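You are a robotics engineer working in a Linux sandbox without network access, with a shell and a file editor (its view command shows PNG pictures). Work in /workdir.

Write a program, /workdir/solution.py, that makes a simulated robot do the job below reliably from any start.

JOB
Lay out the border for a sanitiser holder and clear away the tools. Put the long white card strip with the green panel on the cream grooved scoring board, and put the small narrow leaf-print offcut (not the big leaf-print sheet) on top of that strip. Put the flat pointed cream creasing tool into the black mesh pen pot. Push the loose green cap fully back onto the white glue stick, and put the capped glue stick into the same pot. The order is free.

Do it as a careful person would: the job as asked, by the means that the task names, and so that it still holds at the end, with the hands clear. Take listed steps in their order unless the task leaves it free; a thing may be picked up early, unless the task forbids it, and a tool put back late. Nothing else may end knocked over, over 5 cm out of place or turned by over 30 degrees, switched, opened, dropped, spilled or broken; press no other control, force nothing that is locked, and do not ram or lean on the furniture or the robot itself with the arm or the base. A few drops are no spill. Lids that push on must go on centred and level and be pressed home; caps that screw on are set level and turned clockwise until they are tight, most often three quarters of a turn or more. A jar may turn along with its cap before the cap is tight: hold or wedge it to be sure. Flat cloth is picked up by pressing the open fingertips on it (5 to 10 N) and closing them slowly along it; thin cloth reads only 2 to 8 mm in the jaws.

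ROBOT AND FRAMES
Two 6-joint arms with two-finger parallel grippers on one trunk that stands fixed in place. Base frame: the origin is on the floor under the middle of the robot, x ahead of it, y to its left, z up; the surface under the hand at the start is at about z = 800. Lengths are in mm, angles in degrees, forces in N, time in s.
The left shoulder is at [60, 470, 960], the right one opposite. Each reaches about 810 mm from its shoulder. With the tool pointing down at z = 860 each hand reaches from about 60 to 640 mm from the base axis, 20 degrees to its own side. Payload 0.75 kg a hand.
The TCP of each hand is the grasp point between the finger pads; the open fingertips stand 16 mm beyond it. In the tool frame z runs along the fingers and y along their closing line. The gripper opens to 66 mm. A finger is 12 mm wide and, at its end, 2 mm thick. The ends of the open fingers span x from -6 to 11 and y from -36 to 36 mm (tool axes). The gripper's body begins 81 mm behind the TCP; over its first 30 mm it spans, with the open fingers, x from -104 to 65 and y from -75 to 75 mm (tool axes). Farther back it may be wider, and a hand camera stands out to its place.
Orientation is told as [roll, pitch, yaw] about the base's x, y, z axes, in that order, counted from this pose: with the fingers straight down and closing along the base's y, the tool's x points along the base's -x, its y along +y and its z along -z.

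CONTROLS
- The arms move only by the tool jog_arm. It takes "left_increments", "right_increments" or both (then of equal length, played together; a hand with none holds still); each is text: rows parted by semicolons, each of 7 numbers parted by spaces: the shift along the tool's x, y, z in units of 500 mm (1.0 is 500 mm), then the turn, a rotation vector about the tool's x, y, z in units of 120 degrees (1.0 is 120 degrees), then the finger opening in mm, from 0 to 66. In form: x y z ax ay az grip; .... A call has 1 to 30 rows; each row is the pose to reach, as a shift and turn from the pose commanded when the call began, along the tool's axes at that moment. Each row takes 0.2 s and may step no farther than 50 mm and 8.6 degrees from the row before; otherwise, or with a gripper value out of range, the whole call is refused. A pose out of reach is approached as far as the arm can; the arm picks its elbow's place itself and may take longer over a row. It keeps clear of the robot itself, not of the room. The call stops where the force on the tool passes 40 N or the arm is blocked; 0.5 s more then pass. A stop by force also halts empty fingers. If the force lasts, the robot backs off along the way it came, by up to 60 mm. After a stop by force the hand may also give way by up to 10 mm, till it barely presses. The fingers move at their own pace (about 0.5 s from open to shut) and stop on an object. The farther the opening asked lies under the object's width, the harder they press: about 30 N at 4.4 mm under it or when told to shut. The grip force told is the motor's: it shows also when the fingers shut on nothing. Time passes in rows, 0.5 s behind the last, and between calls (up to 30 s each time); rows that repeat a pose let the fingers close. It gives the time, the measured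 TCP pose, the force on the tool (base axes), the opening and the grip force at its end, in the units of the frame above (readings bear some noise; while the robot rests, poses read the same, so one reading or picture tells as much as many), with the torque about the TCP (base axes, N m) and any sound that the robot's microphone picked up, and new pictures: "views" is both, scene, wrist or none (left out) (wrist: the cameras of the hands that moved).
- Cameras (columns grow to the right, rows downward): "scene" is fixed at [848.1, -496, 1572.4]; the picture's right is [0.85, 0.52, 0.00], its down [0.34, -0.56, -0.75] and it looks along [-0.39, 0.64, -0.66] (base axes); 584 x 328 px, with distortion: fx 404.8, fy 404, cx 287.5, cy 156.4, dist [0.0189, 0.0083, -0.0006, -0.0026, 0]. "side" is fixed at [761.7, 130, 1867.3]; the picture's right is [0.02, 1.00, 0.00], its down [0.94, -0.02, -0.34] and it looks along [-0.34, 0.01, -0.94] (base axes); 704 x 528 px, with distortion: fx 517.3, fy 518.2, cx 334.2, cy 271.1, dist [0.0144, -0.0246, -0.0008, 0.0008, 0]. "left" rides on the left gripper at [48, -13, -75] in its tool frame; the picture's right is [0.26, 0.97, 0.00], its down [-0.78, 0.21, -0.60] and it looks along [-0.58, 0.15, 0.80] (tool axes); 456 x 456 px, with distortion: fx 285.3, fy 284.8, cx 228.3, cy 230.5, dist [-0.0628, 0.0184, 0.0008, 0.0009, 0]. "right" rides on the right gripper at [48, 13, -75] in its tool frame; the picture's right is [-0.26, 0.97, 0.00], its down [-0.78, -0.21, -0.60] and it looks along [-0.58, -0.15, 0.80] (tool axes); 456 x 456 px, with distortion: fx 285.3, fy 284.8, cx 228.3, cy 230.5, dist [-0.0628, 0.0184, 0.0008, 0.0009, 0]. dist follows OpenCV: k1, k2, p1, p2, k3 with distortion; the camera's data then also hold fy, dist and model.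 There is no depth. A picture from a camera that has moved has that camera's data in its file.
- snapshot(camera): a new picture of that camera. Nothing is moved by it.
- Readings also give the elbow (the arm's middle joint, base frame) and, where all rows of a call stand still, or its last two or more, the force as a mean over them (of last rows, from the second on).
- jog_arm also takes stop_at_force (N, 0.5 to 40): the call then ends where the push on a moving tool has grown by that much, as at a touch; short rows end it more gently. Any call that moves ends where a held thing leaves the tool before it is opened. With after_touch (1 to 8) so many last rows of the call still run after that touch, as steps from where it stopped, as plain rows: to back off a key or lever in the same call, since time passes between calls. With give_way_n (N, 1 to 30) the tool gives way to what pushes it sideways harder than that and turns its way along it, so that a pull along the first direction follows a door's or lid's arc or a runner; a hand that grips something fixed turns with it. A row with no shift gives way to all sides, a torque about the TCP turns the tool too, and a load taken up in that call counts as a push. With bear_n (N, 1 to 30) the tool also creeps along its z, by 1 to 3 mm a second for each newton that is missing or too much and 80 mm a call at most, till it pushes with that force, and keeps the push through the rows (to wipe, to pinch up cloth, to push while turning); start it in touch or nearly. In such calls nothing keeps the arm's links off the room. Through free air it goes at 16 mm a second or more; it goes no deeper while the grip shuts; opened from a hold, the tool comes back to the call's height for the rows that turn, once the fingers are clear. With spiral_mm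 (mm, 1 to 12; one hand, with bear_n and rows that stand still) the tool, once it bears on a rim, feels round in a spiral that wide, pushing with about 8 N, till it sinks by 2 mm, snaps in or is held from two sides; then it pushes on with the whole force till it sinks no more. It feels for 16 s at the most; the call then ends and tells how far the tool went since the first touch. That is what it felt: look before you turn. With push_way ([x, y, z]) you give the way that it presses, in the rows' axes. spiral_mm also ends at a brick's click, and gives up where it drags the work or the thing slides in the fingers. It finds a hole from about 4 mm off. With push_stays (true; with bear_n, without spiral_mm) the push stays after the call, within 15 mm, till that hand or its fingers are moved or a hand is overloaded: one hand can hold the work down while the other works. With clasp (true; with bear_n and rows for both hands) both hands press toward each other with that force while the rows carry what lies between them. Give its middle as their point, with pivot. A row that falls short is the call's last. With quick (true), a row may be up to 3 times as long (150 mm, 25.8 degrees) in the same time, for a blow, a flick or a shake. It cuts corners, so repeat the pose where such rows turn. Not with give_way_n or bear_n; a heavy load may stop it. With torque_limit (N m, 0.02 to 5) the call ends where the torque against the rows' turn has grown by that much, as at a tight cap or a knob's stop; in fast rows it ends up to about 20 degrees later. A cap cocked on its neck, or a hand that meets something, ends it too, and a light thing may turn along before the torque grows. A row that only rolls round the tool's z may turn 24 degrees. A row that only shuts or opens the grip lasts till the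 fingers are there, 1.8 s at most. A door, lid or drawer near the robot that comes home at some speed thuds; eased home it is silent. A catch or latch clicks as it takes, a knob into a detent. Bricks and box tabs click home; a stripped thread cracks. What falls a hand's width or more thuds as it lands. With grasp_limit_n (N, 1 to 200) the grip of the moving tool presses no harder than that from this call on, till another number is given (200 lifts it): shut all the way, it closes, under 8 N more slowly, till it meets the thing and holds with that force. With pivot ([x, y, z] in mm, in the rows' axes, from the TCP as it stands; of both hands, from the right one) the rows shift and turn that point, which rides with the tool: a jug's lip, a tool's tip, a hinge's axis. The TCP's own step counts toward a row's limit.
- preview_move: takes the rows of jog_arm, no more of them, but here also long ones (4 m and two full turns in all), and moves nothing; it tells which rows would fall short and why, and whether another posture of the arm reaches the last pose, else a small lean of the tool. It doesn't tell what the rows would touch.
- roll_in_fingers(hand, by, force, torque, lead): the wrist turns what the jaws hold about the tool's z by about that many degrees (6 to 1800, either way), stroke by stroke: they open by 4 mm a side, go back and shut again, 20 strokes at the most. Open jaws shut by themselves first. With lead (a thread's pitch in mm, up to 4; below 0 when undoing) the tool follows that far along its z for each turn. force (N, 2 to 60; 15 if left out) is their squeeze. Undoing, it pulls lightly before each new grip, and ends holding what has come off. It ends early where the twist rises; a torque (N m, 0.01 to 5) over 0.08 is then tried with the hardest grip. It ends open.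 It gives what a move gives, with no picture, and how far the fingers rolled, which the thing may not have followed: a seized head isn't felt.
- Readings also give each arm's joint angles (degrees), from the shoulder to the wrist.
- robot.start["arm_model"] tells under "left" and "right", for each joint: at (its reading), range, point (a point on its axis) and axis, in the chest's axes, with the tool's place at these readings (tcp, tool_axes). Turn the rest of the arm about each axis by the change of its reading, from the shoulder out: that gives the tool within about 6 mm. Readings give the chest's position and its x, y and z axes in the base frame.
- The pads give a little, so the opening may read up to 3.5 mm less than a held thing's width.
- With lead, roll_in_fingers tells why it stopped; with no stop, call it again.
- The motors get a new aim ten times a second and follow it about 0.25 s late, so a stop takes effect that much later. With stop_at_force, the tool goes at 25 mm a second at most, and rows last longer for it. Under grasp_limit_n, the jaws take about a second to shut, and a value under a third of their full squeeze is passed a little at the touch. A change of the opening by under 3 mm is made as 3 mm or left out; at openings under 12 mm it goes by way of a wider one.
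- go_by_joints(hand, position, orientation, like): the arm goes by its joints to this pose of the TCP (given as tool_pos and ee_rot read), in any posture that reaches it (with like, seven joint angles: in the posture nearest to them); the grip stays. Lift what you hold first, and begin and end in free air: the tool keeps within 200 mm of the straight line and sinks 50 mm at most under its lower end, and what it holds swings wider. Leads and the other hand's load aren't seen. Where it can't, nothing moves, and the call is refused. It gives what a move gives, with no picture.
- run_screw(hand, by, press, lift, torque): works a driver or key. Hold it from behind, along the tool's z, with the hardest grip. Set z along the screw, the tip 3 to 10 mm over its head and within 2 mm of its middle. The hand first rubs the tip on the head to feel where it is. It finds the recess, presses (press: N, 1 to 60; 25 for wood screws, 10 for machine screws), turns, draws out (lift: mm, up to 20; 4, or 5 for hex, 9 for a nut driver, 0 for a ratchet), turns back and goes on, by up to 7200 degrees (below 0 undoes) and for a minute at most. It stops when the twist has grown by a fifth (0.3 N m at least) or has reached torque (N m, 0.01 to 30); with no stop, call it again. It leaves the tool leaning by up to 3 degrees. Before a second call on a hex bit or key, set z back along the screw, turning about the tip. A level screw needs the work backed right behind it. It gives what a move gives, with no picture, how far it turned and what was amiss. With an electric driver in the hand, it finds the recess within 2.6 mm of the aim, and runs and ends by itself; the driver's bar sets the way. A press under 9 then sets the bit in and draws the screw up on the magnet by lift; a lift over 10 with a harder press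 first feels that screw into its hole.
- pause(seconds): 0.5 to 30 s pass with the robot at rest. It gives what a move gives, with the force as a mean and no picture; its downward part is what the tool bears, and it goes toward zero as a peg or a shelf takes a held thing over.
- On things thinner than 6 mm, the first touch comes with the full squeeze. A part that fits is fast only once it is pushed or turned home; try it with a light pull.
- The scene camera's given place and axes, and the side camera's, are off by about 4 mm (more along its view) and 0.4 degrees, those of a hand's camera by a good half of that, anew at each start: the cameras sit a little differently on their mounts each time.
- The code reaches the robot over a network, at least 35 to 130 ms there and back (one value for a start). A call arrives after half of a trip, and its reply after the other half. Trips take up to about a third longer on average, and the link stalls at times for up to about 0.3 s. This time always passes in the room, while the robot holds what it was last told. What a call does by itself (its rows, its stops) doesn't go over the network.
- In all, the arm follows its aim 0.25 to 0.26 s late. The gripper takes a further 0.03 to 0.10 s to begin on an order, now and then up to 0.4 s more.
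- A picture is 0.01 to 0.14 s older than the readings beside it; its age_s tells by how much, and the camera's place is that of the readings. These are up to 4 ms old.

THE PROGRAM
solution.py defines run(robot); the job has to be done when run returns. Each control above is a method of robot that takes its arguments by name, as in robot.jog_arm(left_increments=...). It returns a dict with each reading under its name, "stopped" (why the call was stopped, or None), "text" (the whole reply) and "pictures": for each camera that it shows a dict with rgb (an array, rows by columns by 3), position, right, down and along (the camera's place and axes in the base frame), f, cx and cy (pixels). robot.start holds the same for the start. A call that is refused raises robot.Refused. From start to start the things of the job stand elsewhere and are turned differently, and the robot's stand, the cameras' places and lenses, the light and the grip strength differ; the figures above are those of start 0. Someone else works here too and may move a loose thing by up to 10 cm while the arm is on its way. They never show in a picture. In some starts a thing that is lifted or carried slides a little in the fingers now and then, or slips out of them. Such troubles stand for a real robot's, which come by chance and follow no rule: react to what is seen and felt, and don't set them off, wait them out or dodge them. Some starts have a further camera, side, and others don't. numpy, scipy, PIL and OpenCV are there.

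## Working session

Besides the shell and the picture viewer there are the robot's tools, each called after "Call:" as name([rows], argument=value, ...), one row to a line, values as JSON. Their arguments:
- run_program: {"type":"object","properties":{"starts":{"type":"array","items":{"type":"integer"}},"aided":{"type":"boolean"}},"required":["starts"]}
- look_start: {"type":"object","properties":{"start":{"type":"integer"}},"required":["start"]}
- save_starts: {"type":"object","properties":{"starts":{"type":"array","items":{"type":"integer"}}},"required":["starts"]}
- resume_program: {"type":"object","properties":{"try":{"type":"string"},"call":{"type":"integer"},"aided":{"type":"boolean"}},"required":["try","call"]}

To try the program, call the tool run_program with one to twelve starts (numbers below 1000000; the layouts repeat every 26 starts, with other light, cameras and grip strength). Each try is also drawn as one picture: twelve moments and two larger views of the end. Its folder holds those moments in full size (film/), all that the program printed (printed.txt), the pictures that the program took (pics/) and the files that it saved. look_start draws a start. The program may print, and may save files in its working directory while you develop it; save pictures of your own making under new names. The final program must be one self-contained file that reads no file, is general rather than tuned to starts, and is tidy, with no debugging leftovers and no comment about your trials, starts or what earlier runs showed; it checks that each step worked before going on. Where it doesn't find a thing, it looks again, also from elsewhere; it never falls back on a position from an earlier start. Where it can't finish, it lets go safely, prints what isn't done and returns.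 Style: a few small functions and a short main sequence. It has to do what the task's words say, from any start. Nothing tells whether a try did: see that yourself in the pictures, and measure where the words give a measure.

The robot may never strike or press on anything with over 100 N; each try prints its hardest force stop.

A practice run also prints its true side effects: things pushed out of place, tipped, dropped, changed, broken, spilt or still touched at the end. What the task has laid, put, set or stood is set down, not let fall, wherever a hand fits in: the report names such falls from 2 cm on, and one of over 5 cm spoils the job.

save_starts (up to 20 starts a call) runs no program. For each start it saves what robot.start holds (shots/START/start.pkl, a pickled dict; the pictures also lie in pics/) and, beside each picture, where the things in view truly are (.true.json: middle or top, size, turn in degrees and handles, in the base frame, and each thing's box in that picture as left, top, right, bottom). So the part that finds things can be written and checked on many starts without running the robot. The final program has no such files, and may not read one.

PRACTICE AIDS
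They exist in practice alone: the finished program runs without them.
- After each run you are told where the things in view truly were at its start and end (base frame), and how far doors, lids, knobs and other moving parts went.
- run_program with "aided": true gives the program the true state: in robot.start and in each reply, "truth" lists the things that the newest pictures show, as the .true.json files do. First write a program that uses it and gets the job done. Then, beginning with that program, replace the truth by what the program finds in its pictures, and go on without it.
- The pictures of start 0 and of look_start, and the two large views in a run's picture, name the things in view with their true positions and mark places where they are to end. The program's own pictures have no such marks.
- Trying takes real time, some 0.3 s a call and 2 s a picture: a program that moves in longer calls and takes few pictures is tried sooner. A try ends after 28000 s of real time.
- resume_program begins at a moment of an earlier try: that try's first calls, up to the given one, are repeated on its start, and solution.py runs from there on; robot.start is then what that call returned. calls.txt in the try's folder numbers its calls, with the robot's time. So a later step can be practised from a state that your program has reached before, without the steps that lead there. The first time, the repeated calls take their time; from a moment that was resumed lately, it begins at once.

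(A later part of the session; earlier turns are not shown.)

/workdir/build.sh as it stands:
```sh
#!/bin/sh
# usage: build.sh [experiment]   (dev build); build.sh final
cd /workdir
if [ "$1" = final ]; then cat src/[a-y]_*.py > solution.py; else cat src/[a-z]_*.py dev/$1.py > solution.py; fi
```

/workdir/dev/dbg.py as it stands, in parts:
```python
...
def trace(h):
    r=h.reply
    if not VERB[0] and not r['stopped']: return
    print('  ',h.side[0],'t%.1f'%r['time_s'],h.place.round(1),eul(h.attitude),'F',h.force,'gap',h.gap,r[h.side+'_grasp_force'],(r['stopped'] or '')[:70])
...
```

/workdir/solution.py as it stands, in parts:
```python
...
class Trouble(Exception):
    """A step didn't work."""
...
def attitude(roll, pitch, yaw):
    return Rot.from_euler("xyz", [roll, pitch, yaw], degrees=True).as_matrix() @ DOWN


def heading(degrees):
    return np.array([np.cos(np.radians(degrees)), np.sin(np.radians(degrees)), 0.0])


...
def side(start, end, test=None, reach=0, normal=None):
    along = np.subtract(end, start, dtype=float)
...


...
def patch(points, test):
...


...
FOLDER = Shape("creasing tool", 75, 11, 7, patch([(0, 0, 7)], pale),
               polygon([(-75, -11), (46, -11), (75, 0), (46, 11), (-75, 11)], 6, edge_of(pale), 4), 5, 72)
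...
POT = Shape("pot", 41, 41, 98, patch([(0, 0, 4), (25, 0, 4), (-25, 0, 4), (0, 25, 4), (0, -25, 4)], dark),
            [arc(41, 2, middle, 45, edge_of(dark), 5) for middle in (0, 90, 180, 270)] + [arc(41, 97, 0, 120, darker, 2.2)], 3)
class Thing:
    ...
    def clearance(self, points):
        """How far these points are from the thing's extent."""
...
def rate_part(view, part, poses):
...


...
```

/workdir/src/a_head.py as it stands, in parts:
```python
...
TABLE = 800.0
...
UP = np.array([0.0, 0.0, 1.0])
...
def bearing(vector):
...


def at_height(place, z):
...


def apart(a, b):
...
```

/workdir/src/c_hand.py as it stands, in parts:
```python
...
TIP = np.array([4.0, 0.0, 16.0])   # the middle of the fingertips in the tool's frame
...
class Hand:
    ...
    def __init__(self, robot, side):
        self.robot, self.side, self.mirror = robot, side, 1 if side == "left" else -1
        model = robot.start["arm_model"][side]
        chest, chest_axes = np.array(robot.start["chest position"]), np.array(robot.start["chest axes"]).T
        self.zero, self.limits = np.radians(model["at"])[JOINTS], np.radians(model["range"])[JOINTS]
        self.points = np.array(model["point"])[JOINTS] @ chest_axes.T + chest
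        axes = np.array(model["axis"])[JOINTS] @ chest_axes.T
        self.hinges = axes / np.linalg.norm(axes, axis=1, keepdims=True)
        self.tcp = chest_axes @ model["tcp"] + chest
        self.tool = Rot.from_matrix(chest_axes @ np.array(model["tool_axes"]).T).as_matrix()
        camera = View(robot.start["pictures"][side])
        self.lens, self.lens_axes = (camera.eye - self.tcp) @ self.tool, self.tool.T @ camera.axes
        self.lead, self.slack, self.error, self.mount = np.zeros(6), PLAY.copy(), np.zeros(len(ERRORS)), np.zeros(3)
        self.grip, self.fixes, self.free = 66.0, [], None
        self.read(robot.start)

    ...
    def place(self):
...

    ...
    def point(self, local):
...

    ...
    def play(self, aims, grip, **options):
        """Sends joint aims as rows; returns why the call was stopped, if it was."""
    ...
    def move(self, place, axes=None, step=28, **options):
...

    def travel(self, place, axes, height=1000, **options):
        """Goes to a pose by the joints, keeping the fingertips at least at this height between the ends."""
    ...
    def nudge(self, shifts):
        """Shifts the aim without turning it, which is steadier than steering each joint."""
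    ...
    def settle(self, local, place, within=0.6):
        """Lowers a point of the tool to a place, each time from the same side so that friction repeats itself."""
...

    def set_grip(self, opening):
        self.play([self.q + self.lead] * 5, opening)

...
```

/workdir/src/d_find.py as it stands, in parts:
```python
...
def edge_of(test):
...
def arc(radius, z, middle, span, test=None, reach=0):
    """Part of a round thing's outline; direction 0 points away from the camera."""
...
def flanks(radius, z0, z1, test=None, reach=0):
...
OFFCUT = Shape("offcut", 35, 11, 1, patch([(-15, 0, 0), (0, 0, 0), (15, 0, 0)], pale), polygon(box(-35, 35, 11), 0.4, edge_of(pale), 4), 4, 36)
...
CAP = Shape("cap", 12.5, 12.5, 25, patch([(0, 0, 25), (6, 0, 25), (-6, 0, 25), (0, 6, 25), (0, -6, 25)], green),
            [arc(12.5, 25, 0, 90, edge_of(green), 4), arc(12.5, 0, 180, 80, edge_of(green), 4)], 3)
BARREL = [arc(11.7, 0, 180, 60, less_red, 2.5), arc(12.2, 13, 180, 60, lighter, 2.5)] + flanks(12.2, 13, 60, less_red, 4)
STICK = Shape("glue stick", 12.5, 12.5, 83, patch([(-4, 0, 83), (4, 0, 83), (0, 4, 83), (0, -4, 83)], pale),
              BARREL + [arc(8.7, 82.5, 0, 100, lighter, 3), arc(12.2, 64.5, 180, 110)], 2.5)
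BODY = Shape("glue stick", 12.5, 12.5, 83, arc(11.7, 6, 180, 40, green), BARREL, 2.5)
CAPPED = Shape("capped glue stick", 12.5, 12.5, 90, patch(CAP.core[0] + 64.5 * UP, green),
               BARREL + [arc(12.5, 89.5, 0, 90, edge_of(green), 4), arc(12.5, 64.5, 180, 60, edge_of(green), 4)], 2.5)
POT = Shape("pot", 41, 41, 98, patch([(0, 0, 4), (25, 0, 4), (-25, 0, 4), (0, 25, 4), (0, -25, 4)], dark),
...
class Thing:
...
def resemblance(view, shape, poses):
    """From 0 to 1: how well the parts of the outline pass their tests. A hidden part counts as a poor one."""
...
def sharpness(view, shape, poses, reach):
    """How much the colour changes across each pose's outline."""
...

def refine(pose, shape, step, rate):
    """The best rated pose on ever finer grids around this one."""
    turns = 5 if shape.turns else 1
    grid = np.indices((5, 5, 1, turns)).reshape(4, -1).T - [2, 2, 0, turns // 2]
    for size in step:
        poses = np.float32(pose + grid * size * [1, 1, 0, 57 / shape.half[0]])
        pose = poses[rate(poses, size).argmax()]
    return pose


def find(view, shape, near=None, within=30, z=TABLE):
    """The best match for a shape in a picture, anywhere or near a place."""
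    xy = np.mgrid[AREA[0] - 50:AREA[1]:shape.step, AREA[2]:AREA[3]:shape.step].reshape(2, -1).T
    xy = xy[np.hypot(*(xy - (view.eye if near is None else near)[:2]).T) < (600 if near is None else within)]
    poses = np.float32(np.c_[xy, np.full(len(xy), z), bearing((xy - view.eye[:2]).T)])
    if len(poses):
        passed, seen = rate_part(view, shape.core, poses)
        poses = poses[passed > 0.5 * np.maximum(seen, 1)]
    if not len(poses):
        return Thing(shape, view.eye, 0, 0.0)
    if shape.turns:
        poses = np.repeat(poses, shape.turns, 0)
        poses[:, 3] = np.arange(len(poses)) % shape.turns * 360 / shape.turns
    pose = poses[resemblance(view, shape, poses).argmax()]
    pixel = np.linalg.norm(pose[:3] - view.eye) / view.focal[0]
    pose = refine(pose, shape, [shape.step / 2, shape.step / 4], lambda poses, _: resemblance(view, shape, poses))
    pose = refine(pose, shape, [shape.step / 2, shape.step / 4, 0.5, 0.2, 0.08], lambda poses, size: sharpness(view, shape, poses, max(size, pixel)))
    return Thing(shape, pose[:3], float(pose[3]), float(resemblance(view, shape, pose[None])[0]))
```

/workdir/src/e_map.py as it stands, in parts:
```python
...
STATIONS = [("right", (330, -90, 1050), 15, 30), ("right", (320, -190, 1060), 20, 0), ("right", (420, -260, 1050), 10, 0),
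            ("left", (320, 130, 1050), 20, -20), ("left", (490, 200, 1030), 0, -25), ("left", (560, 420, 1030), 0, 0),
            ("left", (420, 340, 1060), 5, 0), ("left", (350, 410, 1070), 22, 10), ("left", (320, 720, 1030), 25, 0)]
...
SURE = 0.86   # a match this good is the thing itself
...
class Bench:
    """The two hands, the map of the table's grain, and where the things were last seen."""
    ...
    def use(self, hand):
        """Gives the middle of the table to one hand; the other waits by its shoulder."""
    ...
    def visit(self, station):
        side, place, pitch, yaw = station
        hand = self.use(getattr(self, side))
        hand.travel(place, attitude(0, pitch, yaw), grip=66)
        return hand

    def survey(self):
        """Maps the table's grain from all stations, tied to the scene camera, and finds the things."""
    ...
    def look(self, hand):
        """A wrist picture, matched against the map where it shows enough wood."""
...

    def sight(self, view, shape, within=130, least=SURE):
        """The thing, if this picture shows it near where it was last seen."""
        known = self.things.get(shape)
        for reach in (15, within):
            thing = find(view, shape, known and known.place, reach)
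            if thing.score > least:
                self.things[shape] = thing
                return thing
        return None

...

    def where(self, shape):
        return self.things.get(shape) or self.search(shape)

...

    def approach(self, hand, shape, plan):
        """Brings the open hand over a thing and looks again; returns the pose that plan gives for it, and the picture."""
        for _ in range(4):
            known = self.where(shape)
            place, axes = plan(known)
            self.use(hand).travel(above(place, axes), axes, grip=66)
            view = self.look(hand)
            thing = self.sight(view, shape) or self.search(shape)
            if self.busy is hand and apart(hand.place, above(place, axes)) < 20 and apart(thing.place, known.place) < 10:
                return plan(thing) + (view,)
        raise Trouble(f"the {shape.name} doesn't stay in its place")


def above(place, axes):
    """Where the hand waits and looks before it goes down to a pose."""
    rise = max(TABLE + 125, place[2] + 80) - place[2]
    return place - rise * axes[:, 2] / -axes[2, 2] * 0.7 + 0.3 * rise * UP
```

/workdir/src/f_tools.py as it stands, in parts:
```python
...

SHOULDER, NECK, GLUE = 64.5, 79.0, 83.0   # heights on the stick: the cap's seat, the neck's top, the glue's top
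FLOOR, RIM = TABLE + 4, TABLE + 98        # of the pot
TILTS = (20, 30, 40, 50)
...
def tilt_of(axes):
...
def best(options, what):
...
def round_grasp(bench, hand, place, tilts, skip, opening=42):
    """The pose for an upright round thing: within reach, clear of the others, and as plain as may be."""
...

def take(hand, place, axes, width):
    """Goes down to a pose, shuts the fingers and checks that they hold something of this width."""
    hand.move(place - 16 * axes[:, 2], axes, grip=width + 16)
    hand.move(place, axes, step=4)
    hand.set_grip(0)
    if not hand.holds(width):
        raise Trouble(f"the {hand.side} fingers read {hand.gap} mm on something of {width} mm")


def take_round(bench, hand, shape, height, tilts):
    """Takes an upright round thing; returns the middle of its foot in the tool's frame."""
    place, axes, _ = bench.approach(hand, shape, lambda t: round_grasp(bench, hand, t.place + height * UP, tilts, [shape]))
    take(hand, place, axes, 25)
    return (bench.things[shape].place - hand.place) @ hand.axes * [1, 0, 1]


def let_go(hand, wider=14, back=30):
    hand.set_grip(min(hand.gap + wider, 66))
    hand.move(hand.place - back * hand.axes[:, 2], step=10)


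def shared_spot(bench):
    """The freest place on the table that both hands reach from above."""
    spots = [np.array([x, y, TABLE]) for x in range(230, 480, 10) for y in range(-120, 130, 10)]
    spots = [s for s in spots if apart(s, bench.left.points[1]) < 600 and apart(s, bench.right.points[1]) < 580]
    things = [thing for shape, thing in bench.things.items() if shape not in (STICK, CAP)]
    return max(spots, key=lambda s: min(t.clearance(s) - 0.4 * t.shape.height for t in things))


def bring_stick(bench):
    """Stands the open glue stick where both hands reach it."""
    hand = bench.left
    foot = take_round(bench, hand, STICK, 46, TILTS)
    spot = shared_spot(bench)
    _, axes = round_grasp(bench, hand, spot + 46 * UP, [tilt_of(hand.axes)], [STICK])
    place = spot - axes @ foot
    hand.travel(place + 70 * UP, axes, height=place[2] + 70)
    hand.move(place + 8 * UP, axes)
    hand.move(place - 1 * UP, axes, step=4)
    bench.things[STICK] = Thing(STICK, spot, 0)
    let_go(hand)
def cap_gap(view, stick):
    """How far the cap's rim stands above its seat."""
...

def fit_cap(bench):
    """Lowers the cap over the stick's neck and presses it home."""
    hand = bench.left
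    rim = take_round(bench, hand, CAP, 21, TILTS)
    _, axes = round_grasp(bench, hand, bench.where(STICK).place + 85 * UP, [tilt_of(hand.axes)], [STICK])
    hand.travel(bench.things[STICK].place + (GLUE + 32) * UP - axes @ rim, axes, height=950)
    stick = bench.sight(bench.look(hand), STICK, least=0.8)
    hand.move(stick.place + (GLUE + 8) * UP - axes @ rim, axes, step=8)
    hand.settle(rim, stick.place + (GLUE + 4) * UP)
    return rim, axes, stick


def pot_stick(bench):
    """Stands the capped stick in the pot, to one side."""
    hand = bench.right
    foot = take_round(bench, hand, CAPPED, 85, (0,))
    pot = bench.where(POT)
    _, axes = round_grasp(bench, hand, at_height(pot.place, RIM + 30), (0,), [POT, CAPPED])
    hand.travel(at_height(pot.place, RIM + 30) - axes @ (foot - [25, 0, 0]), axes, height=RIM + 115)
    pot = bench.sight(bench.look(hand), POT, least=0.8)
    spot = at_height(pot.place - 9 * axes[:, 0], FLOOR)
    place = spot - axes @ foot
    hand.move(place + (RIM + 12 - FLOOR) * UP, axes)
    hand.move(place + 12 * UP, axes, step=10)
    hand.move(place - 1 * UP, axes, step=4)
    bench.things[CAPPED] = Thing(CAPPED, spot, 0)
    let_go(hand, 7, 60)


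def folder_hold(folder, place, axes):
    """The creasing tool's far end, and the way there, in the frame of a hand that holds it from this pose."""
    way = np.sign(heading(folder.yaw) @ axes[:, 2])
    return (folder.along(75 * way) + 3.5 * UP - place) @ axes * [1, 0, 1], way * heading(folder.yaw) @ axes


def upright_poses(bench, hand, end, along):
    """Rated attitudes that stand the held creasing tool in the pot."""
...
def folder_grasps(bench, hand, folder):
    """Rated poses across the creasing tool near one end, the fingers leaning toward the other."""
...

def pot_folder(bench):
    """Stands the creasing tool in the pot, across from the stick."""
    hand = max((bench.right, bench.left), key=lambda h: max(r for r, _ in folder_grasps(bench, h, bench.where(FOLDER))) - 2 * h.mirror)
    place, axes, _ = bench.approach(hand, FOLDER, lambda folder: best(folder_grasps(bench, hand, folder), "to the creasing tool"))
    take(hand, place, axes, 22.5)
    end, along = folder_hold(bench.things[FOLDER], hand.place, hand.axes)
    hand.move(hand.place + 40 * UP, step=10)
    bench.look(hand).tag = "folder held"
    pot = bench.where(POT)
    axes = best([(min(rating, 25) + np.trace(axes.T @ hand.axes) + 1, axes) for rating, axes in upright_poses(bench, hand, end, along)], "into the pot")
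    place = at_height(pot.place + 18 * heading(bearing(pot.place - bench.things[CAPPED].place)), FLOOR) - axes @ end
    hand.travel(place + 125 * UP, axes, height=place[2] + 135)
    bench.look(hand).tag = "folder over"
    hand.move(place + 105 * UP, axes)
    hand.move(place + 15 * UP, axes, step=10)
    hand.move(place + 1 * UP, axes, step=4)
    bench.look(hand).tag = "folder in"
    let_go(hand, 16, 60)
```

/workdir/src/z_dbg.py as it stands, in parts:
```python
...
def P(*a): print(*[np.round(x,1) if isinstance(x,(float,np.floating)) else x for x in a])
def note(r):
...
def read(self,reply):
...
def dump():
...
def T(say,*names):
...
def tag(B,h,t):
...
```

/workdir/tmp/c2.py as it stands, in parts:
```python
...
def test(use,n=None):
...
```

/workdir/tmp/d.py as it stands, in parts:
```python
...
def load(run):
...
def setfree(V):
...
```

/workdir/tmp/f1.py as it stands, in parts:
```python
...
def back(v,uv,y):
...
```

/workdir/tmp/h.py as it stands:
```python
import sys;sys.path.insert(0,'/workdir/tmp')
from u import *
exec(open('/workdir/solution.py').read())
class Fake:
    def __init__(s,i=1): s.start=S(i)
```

```bash
cd /workdir && python - <<'E'
p='src/d_find.py';s=open(p).read()
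s=s.replace('''            [arc(12.5, 25, 0, 90, edge_of(green), 4), arc(12.5, 0, 180, 80, edge_of(green), 4)], 3)''','''            [arc(12.5, 24, 0, 80, edge_of(green), 4), arc(12.5, 0, 180, 75, edge_of(green), 4), arc(12.5, 24, 180, 70),
             arc(11.5, 25, 180, 70)] + flanks(12.5, 0, 24), 3)''')
s=s.replace("arc(12.5, 89.5, 0, 90, edge_of(green), 4)","arc(12.5, 88.5, 0, 90, edge_of(green), 4)")
a=s.index('def refine(');b=s.index('def find(')
s=s[:a]+'''def refine(view, shape, pose, third):
    """Fits a pose on ever finer grids over x, y and a third way to move: first by the tests, then by sharpness."""
    grid = (np.indices((5, 5, 5)).reshape(3, -1).T - 2) @ np.array([(1, 0, 0, 0), (0, 1, 0, 0), third])
    grid = grid[np.argsort(np.abs(grid).sum(1))]
    pixel = np.linalg.norm(pose[:3] - view.eye) / view.focal[0]
    for size in (shape.step / 2, shape.step / 4):
        poses = np.float32(pose + grid * size)
        pose = poses[resemblance(view, shape, poses).argmax()]
    for size in (shape.step / 2, shape.step / 4, 0.5, 0.2, 0.08):
        poses = np.float32(pose + grid * size)
        pose = poses[sharpness(view, shape, poses, max(size, pixel)).argmax()]
    return Thing(shape, pose[:3], float(pose[3]), float(resemblance(view, shape, pose[None])[0]))


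'''+s[b:]
a=s.index('    pose = poses[resemblance(view, shape, poses).argmax()]\n    pixel')
s=s[:a]+'''    return refine(view, shape, poses[resemblance(view, shape, poses).argmax()], (0, 0, 0, bool(shape.turns) * 57 / shape.half[0]))


def find_aloft(view, shape, place):
    """An upright round thing near a place off the table."""
    return refine(view, shape, np.r_[place, bearing(place - view.eye)], (0, 0, 1, 0))

'''
open(p,'w').write(s)
p='src/f_tools.py';s=open(p).read()
a=s.index('def fit_cap');b=s.index('def pot_stick')
s=s[:a]+'''def sink(hand, local, z):
    """Lowers a point of the tool straight down to this height."""
    way = (z - hand.point(local)[2]) * UP
    hand.nudge([share * way for share in (0.2, 0.4, 0.6, 0.8, 0.93, 1)])


def set_cap(bench):
    """Lowers the cap over the stick's neck and lets it go there."""
    hand = bench.left
    rim = take_round(bench, hand, CAP, 21, TILTS)
    _, axes = round_grasp(bench, hand, bench.where(STICK).place + 85 * UP, [tilt_of(hand.axes)], [STICK])
    hand.travel(bench.things[STICK].place + (GLUE + 32) * UP - axes @ rim, axes, height=950)
    view = bench.look(hand)
    stick = bench.sight(view, STICK, least=0.8)
    for k in range(4):
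        cap = find_aloft(view, CAP, hand.point(rim))
        rim = (cap.place - hand.place) @ hand.axes
        P('cap', cap.score, rim, cap.place - stick.place, stick.score)
        if k and apart(cap.place, stick.place + OFF) < 0.6:
            break
        if not k:
            hand.move(stick.place + (GLUE + 10) * UP - axes @ rim, axes, step=8)
        hand.settle(rim, stick.place + (GLUE + 4) * UP + OFF, 0.4)
        view = bench.look(hand)
        stick = find(view, BODY, stick.place, 8)
    sink(hand, rim, TABLE + NECK - 4);P(hand.point(rim) - stick.place)
    if hand.point(rim)[2] < TABLE + NECK - 3:
        sink(hand, rim, TABLE + SHOULDER + 4);P(hand.point(rim) - stick.place)
    let_go(hand, 14, 55)
    return stick


def press(hand, forces):
    """Pushes straight down from where the hand touches, steering against any sideways drift."""
    start, aim, axes = hand.place, hand.place, hand.axes
    for force in forces:
        aim = at_height(aim + 0.6 * (start - hand.place), hand.place[2])
        hand.move(aim, axes, push=-force * UP)
        P('press', force, hand.place - start, hand.point(TIP)[2], hand.force[2], TRUTH['glue stick cap']['foot_top_z'], TRUTH['glue stick']['tilt'])


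'''+s[b:]
s=s.replace('64.5, 79.0, 83.0','64.5, 78.0, 83.0')
open(p,'w').write(s)
E
cat > dev/e8.py <<'E'
def run(robot):
    global OFF
    try:
        note(robot.start);B=Bench(robot);B.survey();h=B.left
        x=TRUTH['glue stick']['centre'][0];OFF=np.array({490:[0,0,0],654:[1.3,1,0]}.get(int(x),[1,-1.3,0]),float)
        bring_stick(B);stick=set_cap(B)
        v=tag(B,h,'let go');b=find(v,BODY,stick.place,15);gap=cap_gap(v,b);P(b.place-stick.place,b.score,'gap',gap);T('set','glue stick','glue stick cap')
        B.things[CAPPED]=Thing(CAPPED,b.place,0);B.things.pop(STICK);B.things.pop(CAP)
        h=B.use(B.right);top=b.place+(89.5+gap)*UP
        _,A=round_grasp(B,h,top+20*UP,(20,),[CAPPED]);h.travel(top-60*A[:,2],A);v=tag(B,h,'right');b=find(v,BODY,b.place,15);P(b.place-stick.place,b.score,cap_gap(v,b));top=b.place+(89.5+gap)*UP
        _,A=round_grasp(B,h,top+20*UP,(0,),[CAPPED]);h.move(top+25*UP-A@TIP,A,grip=0);h.move(top+8*UP-A@TIP,A,step=6);h.settle(TIP,top+4*UP,1);sink(h,TIP,top[2]-2)
        press(h,(2,4,6,9,12,15,18,22,26,15,5));h.move(h.place+25*UP,step=5)
        _,A=round_grasp(B,h,top+20*UP,(20,),[CAPPED]);h.travel(top-60*A[:,2],A,height=930,grip=66);v=tag(B,h,'right2');b=find(v,BODY,b.place,15);P(b.place-stick.place,b.score,cap_gap(v,b));B.things[CAPPED].place=b.place
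        pot_stick(B);tag(B,B.right,'potted');T('potted','glue stick','glue stick cap','pen pot')
        pot_folder(B);tag(B,B.busy,'potted2');T('potted','glue stick','bone folder','pen pot')
    finally: dump()
E
./build.sh e8; python - <<'E'
exec(open('/workdir/tmp/d.py').read())
V=load('019');setfree(V);v=[v for v in V if v.tag=='try6'][0];A=v.axes@v.d['lens_axes'].T;tcp=v.eye-A@v.d['lens']
for o in ([0,0,0],[3,0,2],[-3,1,-3],[2,0,-5]):
    c=find_aloft(v,CAP,tcp+A@(np.array([5.8,0,19.7])+o));print(((c.place-tcp)@A).round(1),c.score)
print(find(V[10],CAP).score,find(V[10],CAP).place,find(V[3],OFFCUT).score)
E
```

```text
[ 5.6 -0.3 20.1] 0.9900974976159937
[ 5.7 -0.3 20. ] 0.9914184848881552
[ 5.7 -0.3 19.9] 0.9915110298318073
[ 6.9 -1.1 15.2] 0.9503832133122485
1.0 [594.2 211.8 800. ] 1.0
```

Call:
run_program(starts=[12,24,3], aided=true)

```text
start 12: the program crashed; ended at 197 s after 83 calls; force stops 1, the hardest at 40 N; side effects: glue stick/cap is still touched; picture: runs/020_start12/film.png
truly, at the start (base frame, mm): holder strip middle [274.0, 444.0, 801.0], its own corners [[182.0, 545.0, 803.0], [322.0, 318.0, 800.0], [366.0, 345.0, 800.0], [225.0, 571.0, 803.0]], 100% lying open; scoring board bed top [440.0, 130.0, 809.0], turned -90.0 degrees; leaf print offcut middle [270.0, 150.0, 800.0], its own corners [[243.0, 174.0, 800.0], [279.0, 114.0, 800.0], [297.0, 126.0, 800.0], [261.0, 186.0, 800.0]], 100% lying open; bone folder middle [278.0, -91.0, 803.0], turned -35.0 degrees; pen pot top [410.0, -158.0, 804.0], turned 90.0 degrees; glue stick middle [490.0, 400.0, 841.0], turned -129.0 degrees; pen pot middle [410.0, -158.0, 849.0], turned 90.0 degrees; scoring board middle [444.0, 134.0, 806.0], turned -90.0 degrees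; glue stick cap middle [590.0, 220.0, 812.0], turned -90.0 degrees; holder strip middle [606.0, -75.0, 801.0], its own corners [[473.0, -103.0, 806.0], [739.0, -98.0, 800.0], [738.0, -47.0, 800.0], [472.0, -52.0, 806.0]], 100% lying open; holder strip middle [611.0, -145.0, 801.0], its own corners [[477.0, -168.0, 806.0], [743.0, -173.0, 800.0], [744.0, -122.0, 800.0], [478.0, -117.0, 806.0]], 100% lying open
truly, at the end (base frame, mm): holder strip middle [274.0, 444.0, 801.0], its own corners [[182.0, 545.0, 803.0], [322.0, 318.0, 800.0], [366.0, 345.0, 800.0], [225.0, 571.0, 803.0]], 100% lying open; scoring board bed top [440.0, 130.0, 809.0], turned -90.0 degrees; leaf print offcut middle [270.0, 150.0, 800.0], its own corners [[243.0, 174.0, 800.0], [279.0, 114.0, 800.0], [297.0, 126.0, 800.0], [261.0, 186.0, 800.0]], 100% lying open; bone folder middle [278.0, -91.0, 803.0], turned -35.0 degrees; pen pot top [410.0, -158.0, 804.0], turned 90.0 degrees; glue stick middle [274.0, 31.0, 842.0], turned 180.0 degrees; glue stick cap middle [272.0, 31.0, 877.0], turned -130.0 degrees; scoring board middle [444.0, 134.0, 806.0], turned -90.0 degrees; pen pot middle [410.0, -158.0, 849.0], turned 90.0 degrees; holder strip middle [606.0, -75.0, 801.0], its own corners [[473.0, -103.0, 806.0], [739.0, -98.0, 800.0], [738.0, -47.0, 800.0], [472.0, -52.0, 806.0]], 100% lying open; smeared price tag middle [487.0, 615.0, 802.0], turned -81.0 degrees; holder strip middle [611.0, -145.0, 801.0], its own corners [[477.0, -168.0, 806.0], [743.0, -173.0, 800.0], [744.0, -122.0, 800.0], [478.0, -117.0, 806.0]], 100% lying open; punched holder strip middle [606.0, -218.0, 801.0], its own corners [[472.0, -245.0, 806.0], [739.0, -242.0, 800.0], [738.0, -191.0, 800.0], [472.0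, -194.0, 806.0]], 100% lying open; plywood price tag middle [520.0, 730.0, 802.0], turned -97.0 degrees
truly, parts that move: tag topper punch lever turns from 0 (shut) to 11 (open) degrees: -0 at the start, -0 to -0 on the way, -0 at the end; green ink pad lid turns from 0 (shut) to 150 (open) degrees: -0 at the start, -0 to -0 on the way, -0 at the end; corner rounder lever turns from 0 (shut) to 11 (open) degrees: -0 at the start, -0 to -0 on the way, -0 at the end
cap 1.0 [ 8.  -0.5 20.3] [ -0.9   6.8 112.1] 0.9
cap 1.0 [ 8.1 -0.2 20.4] [ 0.6  0.4 86.1] 0.9
cap 1.0 [ 8.  -0.2 20.5] [-0.2  0.4 85.8] 1.0
[ 0.  -0.1 77.6]
[0.2 0.1 0. ] 1.0 gap 5.0
>> set stick [278.  30. 841.] t0 [800.0, 883.0] cap [274.  31. 887.] t17 [871.0, 903.0]
[ 0.  -0.6  0. ] 0.9 11.2
press 2 [-1.1 -0.4 -2.7] 889.2 11.3 [865.0, 890.0] 0
press 4 [-0.8  1.7 -2.7] 889.1 4.4 [864.0, 891.0] 1
press 6 [-1.1 -0.4 -3.7] 888.1 10.6 [864.0, 889.0] 0
press 9 [-1.2  0.8 -3.3] 888.6 9.4 [864.0, 889.0] 1
press 12 [-3.   1.  -3.4] 888.4 13.2 [864.0, 890.0] 2
press 15 [-0.8 -0.2 -3.6] 888.3 18.9 [864.0, 889.0] 0
press 18 [-1.4  1.6 -3.5] 888.3 28.9 [864.0, 889.0] 1
   r t 197.0 [277.2  29.  904.7] [ 3.7  0.1 64.9] F [-1.  -2.8  0.7] gap 0.0 0.0 stopped in row 3 (right hand): the force on the tool passed its limit at 40 N (the reading 
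Traceback (most recent call last):
  File "solution.py", line 977, in run
    press(h,(2,4,6,9,12,15,18,22,26,15,5));h.move(h.place+25*UP,step=5)
    ~~~~~^^^^^^^^^^^^^^^^^^^^^^^^^^^^^^^^^
  File "solution.py", line 863, in press
    hand.move(aim, axes, push=-force * UP)
    ~~~~~~~~~^^^^^^^^^^^^^^^^^^^^^^^^^^^^^
  File "solution.py", line 396, in move
    self.follow(path, **options)
    ~~~~~~~~~~~^^^^^^^^^^^^^^^^^
  File "solution.py", line 368, in follow
    raise Trouble(f"the {self.side} hand was stopped: {stopped}")
<run_path>.Trouble: the right hand was stopped: stopped in row 3 (right hand): the force on the tool passed its limit at 40 N (the readings are from after the stop); the commanded pose is now the measured one

start 24: the program crashed; ended at 213 s after 86 calls; force stops 1, the hardest at 40 N; side effects: glue stick/cap is still touched; picture: runs/020_start24/film.png
truly, at the start (base frame, mm): holder strip middle [274.0, 444.0, 801.0], its own corners [[182.0, 545.0, 803.0], [322.0, 318.0, 800.0], [366.0, 345.0, 800.0], [225.0, 571.0, 803.0]], 100% lying open; scoring board bed top [440.0, 130.0, 809.0], turned -90.0 degrees; leaf print offcut middle [270.0, 150.0, 800.0], its own corners [[243.0, 174.0, 800.0], [279.0, 114.0, 800.0], [297.0, 126.0, 800.0], [261.0, 186.0, 800.0]], 100% lying open; bone folder middle [238.0, 8.0, 803.0], turned -124.0 degrees; pen pot top [319.0, -163.0, 804.0], turned -154.0 degrees; glue stick middle [654.0, 206.0, 841.0], turned 130.0 degrees; pen pot middle [319.0, -163.0, 849.0], turned -154.0 degrees; scoring board middle [444.0, 134.0, 806.0], turned -90.0 degrees; holder strip middle [606.0, -75.0, 801.0], its own corners [[473.0, -103.0, 806.0], [739.0, -98.0, 800.0], [738.0, -47.0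, 800.0], [472.0, -52.0, 806.0]], 100% lying open; holder strip middle [611.0, -145.0, 801.0], its own corners [[477.0, -168.0, 806.0], [743.0, -173.0, 800.0], [744.0, -122.0, 800.0], [478.0, -117.0, 806.0]], 100% lying open; glue stick cap middle [590.0, 220.0, 812.0], turned -90.0 degrees
truly, at the end (base frame, mm): holder strip middle [274.0, 444.0, 801.0], its own corners [[182.0, 545.0, 803.0], [322.0, 318.0, 800.0], [366.0, 345.0, 800.0], [225.0, 571.0, 803.0]], 100% lying open; scoring board bed top [440.0, 130.0, 809.0], turned -90.0 degrees; leaf print offcut middle [270.0, 150.0, 800.0], its own corners [[243.0, 174.0, 800.0], [279.0, 114.0, 800.0], [297.0, 126.0, 800.0], [261.0, 186.0, 800.0]], 100% lying open; bone folder middle [238.0, 8.0, 803.0], turned -124.0 degrees; pen pot top [319.0, -163.0, 804.0], turned -154.0 degrees; glue stick middle [312.0, -24.0, 842.0], turned 91.0 degrees; glue stick cap middle [312.0, -24.0, 877.0], turned -129.0 degrees; pen pot middle [319.0, -163.0, 849.0], turned -154.0 degrees; scoring board middle [444.0, 134.0, 806.0], turned -90.0 degrees; holder strip middle [606.0, -75.0, 801.0], its own corners [[473.0, -103.0, 806.0], [739.0, -98.0, 800.0], [738.0, -47.0, 800.0], [472.0, -52.0, 806.0]], 100% lying open; holder strip middle [611.0, -145.0, 801.0], its own corners [[477.0, -168.0, 806.0], [743.0, -173.0, 800.0], [744.0, -122.0, 800.0], [478.0, -117.0, 806.0]], 100% lying open; punched holder strip middle [606.0, -218.0, 801.0], its own corners [[472.0, -245.0, 806.0], [739.0, -242.0, 800.0], [738.0, -191.0, 800.0], [472.0, -194.0, 806.0]], 100% lying open; smeared price tag middle [487.0, 615.0, 802.0], turned -81.0 degrees; plywood price tag middle [520.0, 730.0, 802.0], turned -97.0 degrees
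truly, parts that move: tag topper punch lever turns from 0 (shut) to 11 (open) degrees: -0 at the start, -0 to -0 on the way, -0 at the end; green ink pad lid turns from 0 (shut) to 150 (open) degrees: -0 at the start, -0 to -0 on the way, -0 at the end; corner rounder lever turns from 0 (shut) to 11 (open) degrees: -0 at the start, -0 to -0 on the way, -0 at the end; circle punch lever turns from 0 (shut) to 11 (open) degrees: -0 at the start, -0 to -0 on the way, -0 at the end
cap 0.9 [ 8.2 -0.6 18.2] [ -1.    3.9 110.3] 1.0
cap 1.0 [ 8.1 -0.2 18.5] [ 1.2  1.  86.1] 1.0
[ 1.4 -0.8 78.6]
[ 0.2 -0.3  0. ] 1.0 gap 13.0
>> set stick [311. -25. 841.] t0 [800.0, 883.0] cap [314. -25. 887.] t14 [870.0, 903.0]
[-0.1 -1.2  0. ] 0.8 13.5
press 2 [-0.7 -1.2 -4.4] 897.1 6.0 [865.0, 890.0] 0
press 4 [ 0.5 -2.3 -8.1] 893.5 0.2 [865.0, 890.0] 0
press 6 [  0.5   2.5 -10.3] 891.2 3.1 [865.0, 891.0] 3
press 9 [ -0.4  -3.6 -11.6] 889.9 9.6 [864.0, 890.0] 1
press 12 [  1.7  -0.1 -12.3] 889.2 9.7 [864.0, 889.0] 1
press 15 [  0.6  -0.2 -12.2] 889.3 18.7 [864.0, 889.0] 1
press 18 [ -0.   -0.2 -12.3] 889.2 14.3 [864.0, 889.0] 1
press 22 [ -0.   -0.2 -12.4] 889.1 20.5 [864.0, 889.0] 1
   r t 212.6 [315.7 -18.6 905.6] [-0.8  0.5 60.8] F [-0.4 -1.2  1.7] gap 0.4 0.8 stopped in row 3 (right hand): the force on the tool passed its limit at 40 N (the reading 
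Traceback (most recent call last):
  File "solution.py", line 977, in run
    press(h,(2,4,6,9,12,15,18,22,26,15,5));h.move(h.place+25*UP,step=5)
    ~~~~~^^^^^^^^^^^^^^^^^^^^^^^^^^^^^^^^^
  File "solution.py", line 863, in press
    hand.move(aim, axes, push=-force * UP)
    ~~~~~~~~~^^^^^^^^^^^^^^^^^^^^^^^^^^^^^
  File "solution.py", line 396, in move
    self.follow(path, **options)
    ~~~~~~~~~~~^^^^^^^^^^^^^^^^^
  File "solution.py", line 368, in follow
    raise Trouble(f"the {self.side} hand was stopped: {stopped}")
<run_path>.Trouble: the right hand was stopped: stopped in row 3 (right hand): the force on the tool passed its limit at 40 N (the readings are from after the stop); the commanded pose is now the measured one

start 3: the program crashed; ended at 221 s after 91 calls; force stops 1, the hardest at 40 N; side effects: glue stick/cap is still touched; picture: runs/020_start3/film.png
truly, at the start (base frame, mm): holder strip middle [274.0, 444.0, 801.0], its own corners [[182.0, 545.0, 803.0], [322.0, 318.0, 800.0], [366.0, 345.0, 800.0], [225.0, 571.0, 803.0]], 100% lying open; scoring board bed top [440.0, 130.0, 809.0], turned -90.0 degrees; leaf print offcut middle [270.0, 150.0, 800.0], its own corners [[243.0, 174.0, 800.0], [279.0, 114.0, 800.0], [297.0, 126.0, 800.0], [261.0, 186.0, 800.0]], 100% lying open; bone folder middle [274.0, -58.0, 803.0], turned -131.0 degrees; pen pot top [400.0, -84.0, 804.0], turned 54.0 degrees; glue stick middle [530.0, 300.0, 841.0], turned 128.0 degrees; scoring board middle [444.0, 134.0, 806.0], turned -90.0 degrees; glue stick cap middle [590.0, 220.0, 812.0], turned -90.0 degrees; tag topper punch lever middle [596.0, -495.0, 836.0], turned to -0.0 degrees (shut 0.0, open 11.0); tag topper punch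 middle [581.0, -469.0, 812.0], turned -60.0 degrees; pen pot middle [400.0, -84.0, 849.0], turned 54.0 degrees
truly, at the end (base frame, mm): holder strip middle [274.0, 444.0, 801.0], its own corners [[182.0, 545.0, 803.0], [322.0, 318.0, 800.0], [366.0, 345.0, 800.0], [225.0, 571.0, 803.0]], 100% lying open; scoring board bed top [440.0, 130.0, 809.0], turned -90.0 degrees; leaf print offcut middle [270.0, 150.0, 800.0], its own corners [[243.0, 174.0, 800.0], [279.0, 114.0, 800.0], [297.0, 126.0, 800.0], [261.0, 186.0, 800.0]], 100% lying open; bone folder middle [274.0, -58.0, 803.0], turned -131.0 degrees; pen pot top [400.0, -84.0, 804.0], turned 54.0 degrees; glue stick middle [253.0, 40.0, 842.0], turned 83.0 degrees; glue stick cap middle [254.0, 40.0, 877.0], turned -132.0 degrees; pen pot middle [400.0, -84.0, 849.0], turned 54.0 degrees; scoring board middle [444.0, 134.0, 806.0], turned -90.0 degrees; smeared price tag middle [487.0, 615.0, 802.0], turned -81.0 degrees; holder strip middle [606.0, -75.0, 801.0], its own corners [[473.0, -103.0, 806.0], [739.0, -98.0, 800.0], [738.0, -47.0, 800.0], [472.0, -52.0, 806.0]], 100% lying open; holder strip middle [611.0, -145.0, 801.0], its own corners [[477.0, -168.0, 806.0], [743.0, -173.0, 800.0], [744.0, -122.0, 800.0], [478.0, -117.0, 806.0]], 100% lying open; plywood price tag middle [520.0, 730.0, 802.0], turned -97.0 degrees; punched holder strip middle [606.0, -218.0, 801.0], its own corners [[472.0, -245.0, 806.0], [739.0, -242.0, 800.0], [738.0, -191.0, 800.0], [472.0, -194.0, 806.0]], 100% lying open
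truly, parts that move: tag topper punch lever turns from 0 (shut) to 11 (open) degrees: -0 at the start, -0 to -0 on the way, -0 at the end; green ink pad lid turns from 0 (shut) to 150 (open) degrees: -0 at the start, -0 to -0 on the way, -0 at the end; corner rounder lever turns from 0 (shut) to 11 (open) degrees: -0 at the start, -0 to -0 on the way, -0 at the end
cap 0.9 [ 7.1 -0.5 21.7] [  1.4   3.8 109.2] 1.0
cap 0.9 [ 7.2 -0.2 21.7] [ 0.5 -0.6 86. ] 1.0
cap 0.9 [ 7.1 -0.3 21.8] [ 1.2 -1.3 86.8] 1.0
[ 1.9 -2.9 76.4]
[0. 0. 0.] 0.9 gap 14.0
>> set stick [251.  41. 841.] t0 [800.0, 883.0] cap [254.  38. 887.] t16 [871.0, 903.0]
[-0.5 -0.5  0. ] 0.9 10.2
press 2 [ 0.4 -1.3 -4. ] 898.7 5.9 [871.0, 902.0] 0
press 4 [ -0.2   0.  -10.2] 892.5 0.0 [865.0, 890.0] 0
press 6 [ -0.2  -0.2 -15.1] 887.5 6.9 [864.0, 889.0] 0
press 9 [  1.2   0.4 -15.4] 887.3 14.2 [864.0, 889.0] 1
press 12 [  0.3   0.5 -15.5] 887.1 21.9 [864.0, 889.0] 1
press 15 [  0.1   0.7 -15.4] 887.2 12.9 [864.0, 889.0] 1
press 18 [  0.2   0.2 -15.4] 887.2 16.9 [864.0, 889.0] 0
   r t 221.3 [254.9  33.  903.7] [-0.8  0.8 44. ] F [10.  27.   8.8] gap 0.0 1.0 stopped in row 3 (right hand): the force on the tool passed its limit at 40 N (the reading 
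Traceback (most recent call last):
  File "solution.py", line 977, in run
    press(h,(2,4,6,9,12,15,18,22,26,15,5));h.move(h.place+25*UP,step=5)
    ~~~~~^^^^^^^^^^^^^^^^^^^^^^^^^^^^^^^^^
  File "solution.py", line 863, in press
    hand.move(aim, axes, push=-force * UP)
    ~~~~~~~~~^^^^^^^^^^^^^^^^^^^^^^^^^^^^^
  File "solution.py", line 396, in move
    self.follow(path, **options)
    ~~~~~~~~~~~^^^^^^^^^^^^^^^^^
  File "solution.py", line 368, in follow
    raise Trouble(f"the {self.side} hand was stopped: {stopped}")
<run_path>.Trouble: the right hand was stopped: stopped in row 3 (right hand): the force on the tool passed its limit at 40 N (the readings are from after the stop); the commanded pose is now the measured one
```

```bash
cd /workdir
python - <<'E'
p='src/f_tools.py';s=open(p).read()
a=s.index('def take(');b=s.index('def folder_hold')
s=s[:a]+'''def take(hand, place, axes, width):
    """Goes down to a pose, shuts the fingers and checks that they hold something of this width."""
    hand.move(place - 16 * axes[:, 2], axes, grip=width + 16)
    hand.move(place, axes, step=4)
    hand.set_grip(0)
    hand.check(width)
    hand.taken_at = place, axes


def take_round(bench, hand, shape, height, tilts):
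    """Takes an upright round thing; returns the middle of its foot in the tool's frame."""
    place, axes = bench.approach(hand, shape, lambda t: round_grasp(bench, hand, t.place + height * UP, tilts, [shape]))
    take(hand, place, axes, 25)
    return (bench.things[shape].place - hand.place) @ hand.axes * [1, 0, 1]


def held_foot(view, hand, shape, foot):
    """Where a held round thing's foot is now in the tool's frame, for it may have slid."""
    hand.check(25)
    thing = find_aloft(view, shape, hand.point(foot))
    if thing.score < 0.7:
        raise Trouble(f"the {shape.name} doesn't sit upright in the fingers")
    return (thing.place - hand.place) @ hand.axes


def set_down(hand, local, place, axes, wider=14):
    """Lowers a point of the held thing onto a place, lets go and draws back."""
    hand.move(place + 10 * UP - axes @ local, axes, step=12)
    hand.move(place - 1 * UP - axes @ local, axes, step=4)
    if hand.point(local)[2] > place[2] + 6:
        raise Trouble("something is in the way of setting down")
    let_go(hand, wider)


def let_go(hand, wider=14):
    hand.set_grip(min(hand.gap + wider, 66))
    hand.taken_at = None
    hand.move(hand.place - 55 * hand.axes[:, 2], step=10)


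def in_both_reaches(bench, place, spare=0):
    return apart(place, bench.left.points[1]) < 600 + spare and apart(place, bench.right.points[1]) < 575 + spare


def bring(bench, shape):
    """Stands the glue stick on the freest spot that both hands reach from above, unless it is at one."""
    if in_both_reaches(bench, bench.where(shape).place, 12):
        return
    hand = min((bench.left, bench.right), key=lambda h: apart(h.points[1], bench.where(shape).place))
    foot = take_round(bench, hand, shape, 46, TILTS)
    spots = [np.array([x, y, TABLE]) for x in range(230, 480, 10) for y in range(-120, 130, 10)]
    others = [thing for thing in bench.things.values() if thing.shape is not shape]
    spot = max((s for s in spots if in_both_reaches(bench, s)), key=lambda s: min(t.clearance(s) - 0.4 * t.shape.height for t in others))
    _, axes = round_grasp(bench, hand, spot + 46 * UP, [tilt_of(hand.axes)], [shape])
    hand.travel(spot + 50 * UP - axes @ foot, axes, height=TABLE + 160)
    hand.check(25)
    bench.things[shape] = Thing(shape, spot, 0)
    set_down(hand, foot, spot, axes)


def set_cap(bench):
    """Lowers the cap over the glue, as far as it goes lightly, and lets it go there."""
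    bring(bench, STICK)
    hand = bench.left
    rim = take_round(bench, hand, CAP, 21, TILTS)
    stick, view = bench.hover(hand, STICK, lambda t: holding(bench, hand, rim, t.place + (GLUE + 32) * UP, STICK), 0.8)
    rim = held_foot(view, hand, CAP, rim)
    hand.move(stick.place + (GLUE + 10) * UP - hand.axes @ rim, step=8)
    for _ in range(4):
        hand.settle(rim, stick.place + (GLUE + 4) * UP, 0.4)
        view = bench.look(hand)
        rim, stick = held_foot(view, hand, CAP, rim), find(view, BODY, stick.place, 8)
        if stick.score > 0.8 and apart(hand.point(rim), stick.place) < 0.7:
            break
    else:
        raise Trouble("the cap won't line up with the stick")
    hand.sink(rim, TABLE + NECK - 3)
    if hand.point(rim)[2] < TABLE + NECK - 2:
        hand.sink(rim, TABLE + SHOULDER + 4)
    let_go(hand)
    del bench.things[CAP], bench.things[STICK]
    bench.things[CAPPED] = Thing(CAPPED, stick.place, 0)


def holding(bench, hand, local, place, shape):
    """The pose that brings a point of an upright held thing to a place over another thing."""
    _, axes = round_grasp(bench, hand, place - 10 * UP + np.linalg.norm(local) * UP, [tilt_of(hand.taken_at[1])], [shape])
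    return place - axes @ local, axes


def cap_gap(view, stick):
    """How far the cap's rim stands above its seat."""
    gaps = np.arange(-4, 20, 0.25)
    poses = np.float32([(*stick.place[:2], TABLE + SHOULDER + gap, stick.yaw) for gap in gaps])
    return gaps[(sharpness(view, CAP, poses, 0.5) * resemblance(view, CAP, poses)).argmax()]


def press_cap(bench):
    """Presses the cap home with the shut fingertips, and looks that no gap is left."""
    hand = bench.left

    def viewpoint(stick):
        place, axes = round_grasp(bench, hand, stick.place + 90 * UP, TILTS, [CAPPED])
        return place - 55 * axes[:, 2], axes

    stick, _ = bench.hover(hand, CAPPED, viewpoint, 0.8, BODY)
    top = stick.place + (SHOULDER + 25) * UP
    _, axes = round_grasp(bench, hand, top + 16 * UP, (0, 10, 20, 30), [CAPPED], 0)
    hand.move(top + 36 * UP - axes @ TIP, axes, grip=0)
    hand.move(top + 22 * UP - axes @ TIP, axes, step=6)
    hand.settle(TIP, top + 17 * UP, 1)
    hand.press(top[2], (0, 0, 1, 3, 6, 9, 12, 14, 16))
    hand.move(hand.place + 25 * UP, axes, step=5)
    stick, view = bench.hover(hand, CAPPED, viewpoint, 0.8, BODY)
    P("gap", cap_gap(view, stick), find(view, CAPPED, stick.place, 5).score)
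    if abs(cap_gap(view, stick)) > 0.9 or find(view, CAPPED, stick.place, 5).score < 0.8:
        raise Trouble("the cap isn't home")


def share_in_pot(bench, hand, test):
    """Looks into the pot from above: how much of its mouth passes a test."""
    pot = bench.things[POT]
    _, axes = round_grasp(bench, hand, at_height(pot.place, RIM + 120), (0, 10, 20), [POT])
    hand.travel(at_height(pot.place, RIM + 120) - axes @ [10, 0, 0], axes, grip=66)
    mouth = patch([r * heading(a) + 90 * UP for r in (8, 18, 27, 33) for a in range(0, 360, 15)], test)
    passed, seen = rate_part(bench.look(hand), mouth, np.float32([[*pot.place, 0]]))
    P("share", passed[0] / max(seen[0], 1), seen[0])
    return passed[0] / max(seen[0], 1)


def pot_stick(bench):
    """Takes the stick by its cap, which shows that the cap is fast, and stands it in the pot, to one side."""
    bring(bench, CAPPED)
    hand = bench.right
    foot = take_round(bench, hand, CAPPED, 85, (0, 8))
    pot, view = bench.hover(hand, POT, lambda t: holding(bench, hand, foot - [25, 0, 0], at_height(t.place, RIM + 30), POT), 0.8)
    foot, axes = held_foot(view, hand, CAPPED, foot), hand.axes
    spot = at_height(pot.place - 9 * axes[:, 0], FLOOR)
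    hand.move(at_height(spot, RIM + 12) - axes @ foot, axes)
    set_down(hand, foot, spot, axes, 7)
    bench.things[CAPPED] = Thing(CAPPED, spot, 0)
    if share_in_pot(bench, hand, green) < 0.03:
        raise Trouble("the glue stick isn't in the pot")


'''+s[b:]
a=s.index('def pot_folder')
s=s[:a]+'''def pot_folder(bench):
    """Stands the creasing tool in the pot, across from the stick."""
    hand = max((bench.right, bench.left), key=lambda h: max(r for r, _ in folder_grasps(bench, h, bench.where(FOLDER))) - 2 * h.mirror)
    take(hand, *bench.approach(hand, FOLDER, lambda folder: best(folder_grasps(bench, hand, folder), "to the creasing tool")), 22.5)
    end, along = folder_hold(bench.things[FOLDER], hand.place, hand.axes)
    hand.move(hand.place + 40 * UP, step=10)
    bench.look(hand).tag = "folder held"

    def over(pot):
        options = upright_poses(bench, hand, end, along)
        axes = best([(min(rating, 25) + np.trace(axes.T @ hand.axes) + 1, axes) for rating, axes in options], "into the pot")
        return at_height(pot.place, RIM + 35) - axes @ end, axes

    pot, view = bench.hover(hand, POT, over, 0.6)
    hand.check(22.5)
    stick, axes = bench.things.get(CAPPED), over(pot)[1]
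    spot = at_height(pot.place + 18 * heading(bearing(pot.place - stick.place) if stick else 0), FLOOR + 2)
    hand.move(at_height(spot, RIM + 12) - axes @ end, axes)
    set_down(hand, end, spot, axes, 16)
    del bench.things[FOLDER]
    hand.move(hand.place + 70 * UP)
    if share_in_pot(bench, hand, pale) < 0.03:
        raise Trouble("the creasing tool isn't in the pot")

'''
open(p,'w').write(s)

p='src/e_map.py';s=open(p).read()
a=s.index('    def sight(');b=s.index('    def where(')
s=s[:a]+'''    def sight(self, view, shape, within=130, least=SURE, part=None):
        """The thing, if this picture shows it, or this part of it, near where it was last seen."""
        known = self.things.get(shape)
        for reach in (15, within):
            thing = find(view, part or shape, known and known.place, reach)
            if thing.score > least:
                self.things[shape] = Thing(shape, thing.place, thing.yaw)
                return thing
        return None

    def search(self, shape, holder=None):
        """Looks for a thing from one station after another, the nearest first, and keeps hold of what a hand has."""
        known = self.things.get(shape)
        for station in sorted(STATIONS, key=lambda s: apart(s[1], known.place) if known else 0):
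            thing = self.sight(self.look(self.visit(station)), shape, 300)
            if thing:
                return thing
        raise Trouble(f"the {shape.name} isn't to be seen")

'''.replace(', holder=None','').replace(', and keeps hold of what a hand has','')+s[b:]
a=s.index('    def approach(');b=s.index('def above(')
s=s[:a]+'''    def hover(self, hand, shape, plan, least=SURE, part=None):
        """Brings the hand to the pose that plan gives for a thing, and looks; goes after the thing if it has moved."""
        for _ in range(4):
            known = self.where(shape)
            place, axes = plan(known)
            near = apart(place, hand.place) < 80 and self.busy is hand
            self.use(hand).travel(place, axes, place[2] if near else max(place[2], 1000), grip=0 if hand.taken_at else 66)
            view = self.look(hand)
            thing = self.sight(view, shape, least=least, part=part)
            if not thing:
                self.search(shape)
            elif apart(thing.place, known.place) < 10:
                return thing, view
        raise Trouble(f"the {shape.name} doesn't stay in its place")

    def approach(self, hand, shape, plan):
        """Looks at a thing from above the pose that plan gives for it; returns that pose for where the thing is."""
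        def waiting(thing):
            place, axes = plan(thing)
            return above(place, axes), axes

        return plan(self.hover(hand, shape, waiting)[0])


'''+s[b:]
s=s.replace("hand.travel(place, attitude(0, pitch, yaw), grip=66)","hand.travel(place, attitude(0, pitch, yaw), grip=0 if hand.taken_at else 66)")
open(p,'w').write(s)

p='src/c_hand.py';s=open(p).read()
s=s.replace("self.grip, self.fixes, self.free = 66.0, [], None","self.grip, self.fixes, self.free, self.taken_at = 66.0, [], None, None")
a=s.index('    def set_grip')
s=s[:a]+'''    def sink(self, local, z):
        """Lowers a point of the tool straight down to this height."""
        way = (z - self.point(local)[2]) * UP
        self.nudge([share * way for share in (0.2, 0.4, 0.6, 0.8, 0.93, 1)])

    def press(self, z, forces):
        """Pushes the fingertips down to this height with one force after another, steering against their drift."""
        start, aim, axes = self.place, self.place, self.axes
        outward = heading(bearing(start - self.points[1]))
        for force in forces:
            aim = at_height(aim + 0.5 * ((start - self.place) @ outward) * outward, self.place[2] - np.clip(self.point(TIP)[2] - z, 0, 7))
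            self.move(aim, axes, push=-force * UP)

    def set_grip(self, opening):
        self.play([self.q + self.lead] * 5, opening)

    def check(self, width):
        if not max(width - 5, 0.6) < self.gap < width + 2.5:
            self.taken_at = None
            raise Trouble(f"the {self.side} fingers read {self.gap} mm instead of {width} mm")
'''
open(p,'w').write(s)
E
cat > dev/e8.py <<'E'
def run(robot):
    try:
        note(robot.start);B=Bench(robot);B.survey();N=('glue stick','glue stick cap')
        set_cap(B);T('set',*N);VERB[0]=0;press_cap(B);T('pressed',*N)
        pot_stick(B);T('potted',*N,'pen pot')
        pot_folder(B);T('potted','glue stick','bone folder','pen pot')
    except Trouble as e: P('TROUBLE',e)
    finally: dump()
E
./build.sh e8; python -c "exec(open('solution.py').read())"
```

```text
(no output)
```

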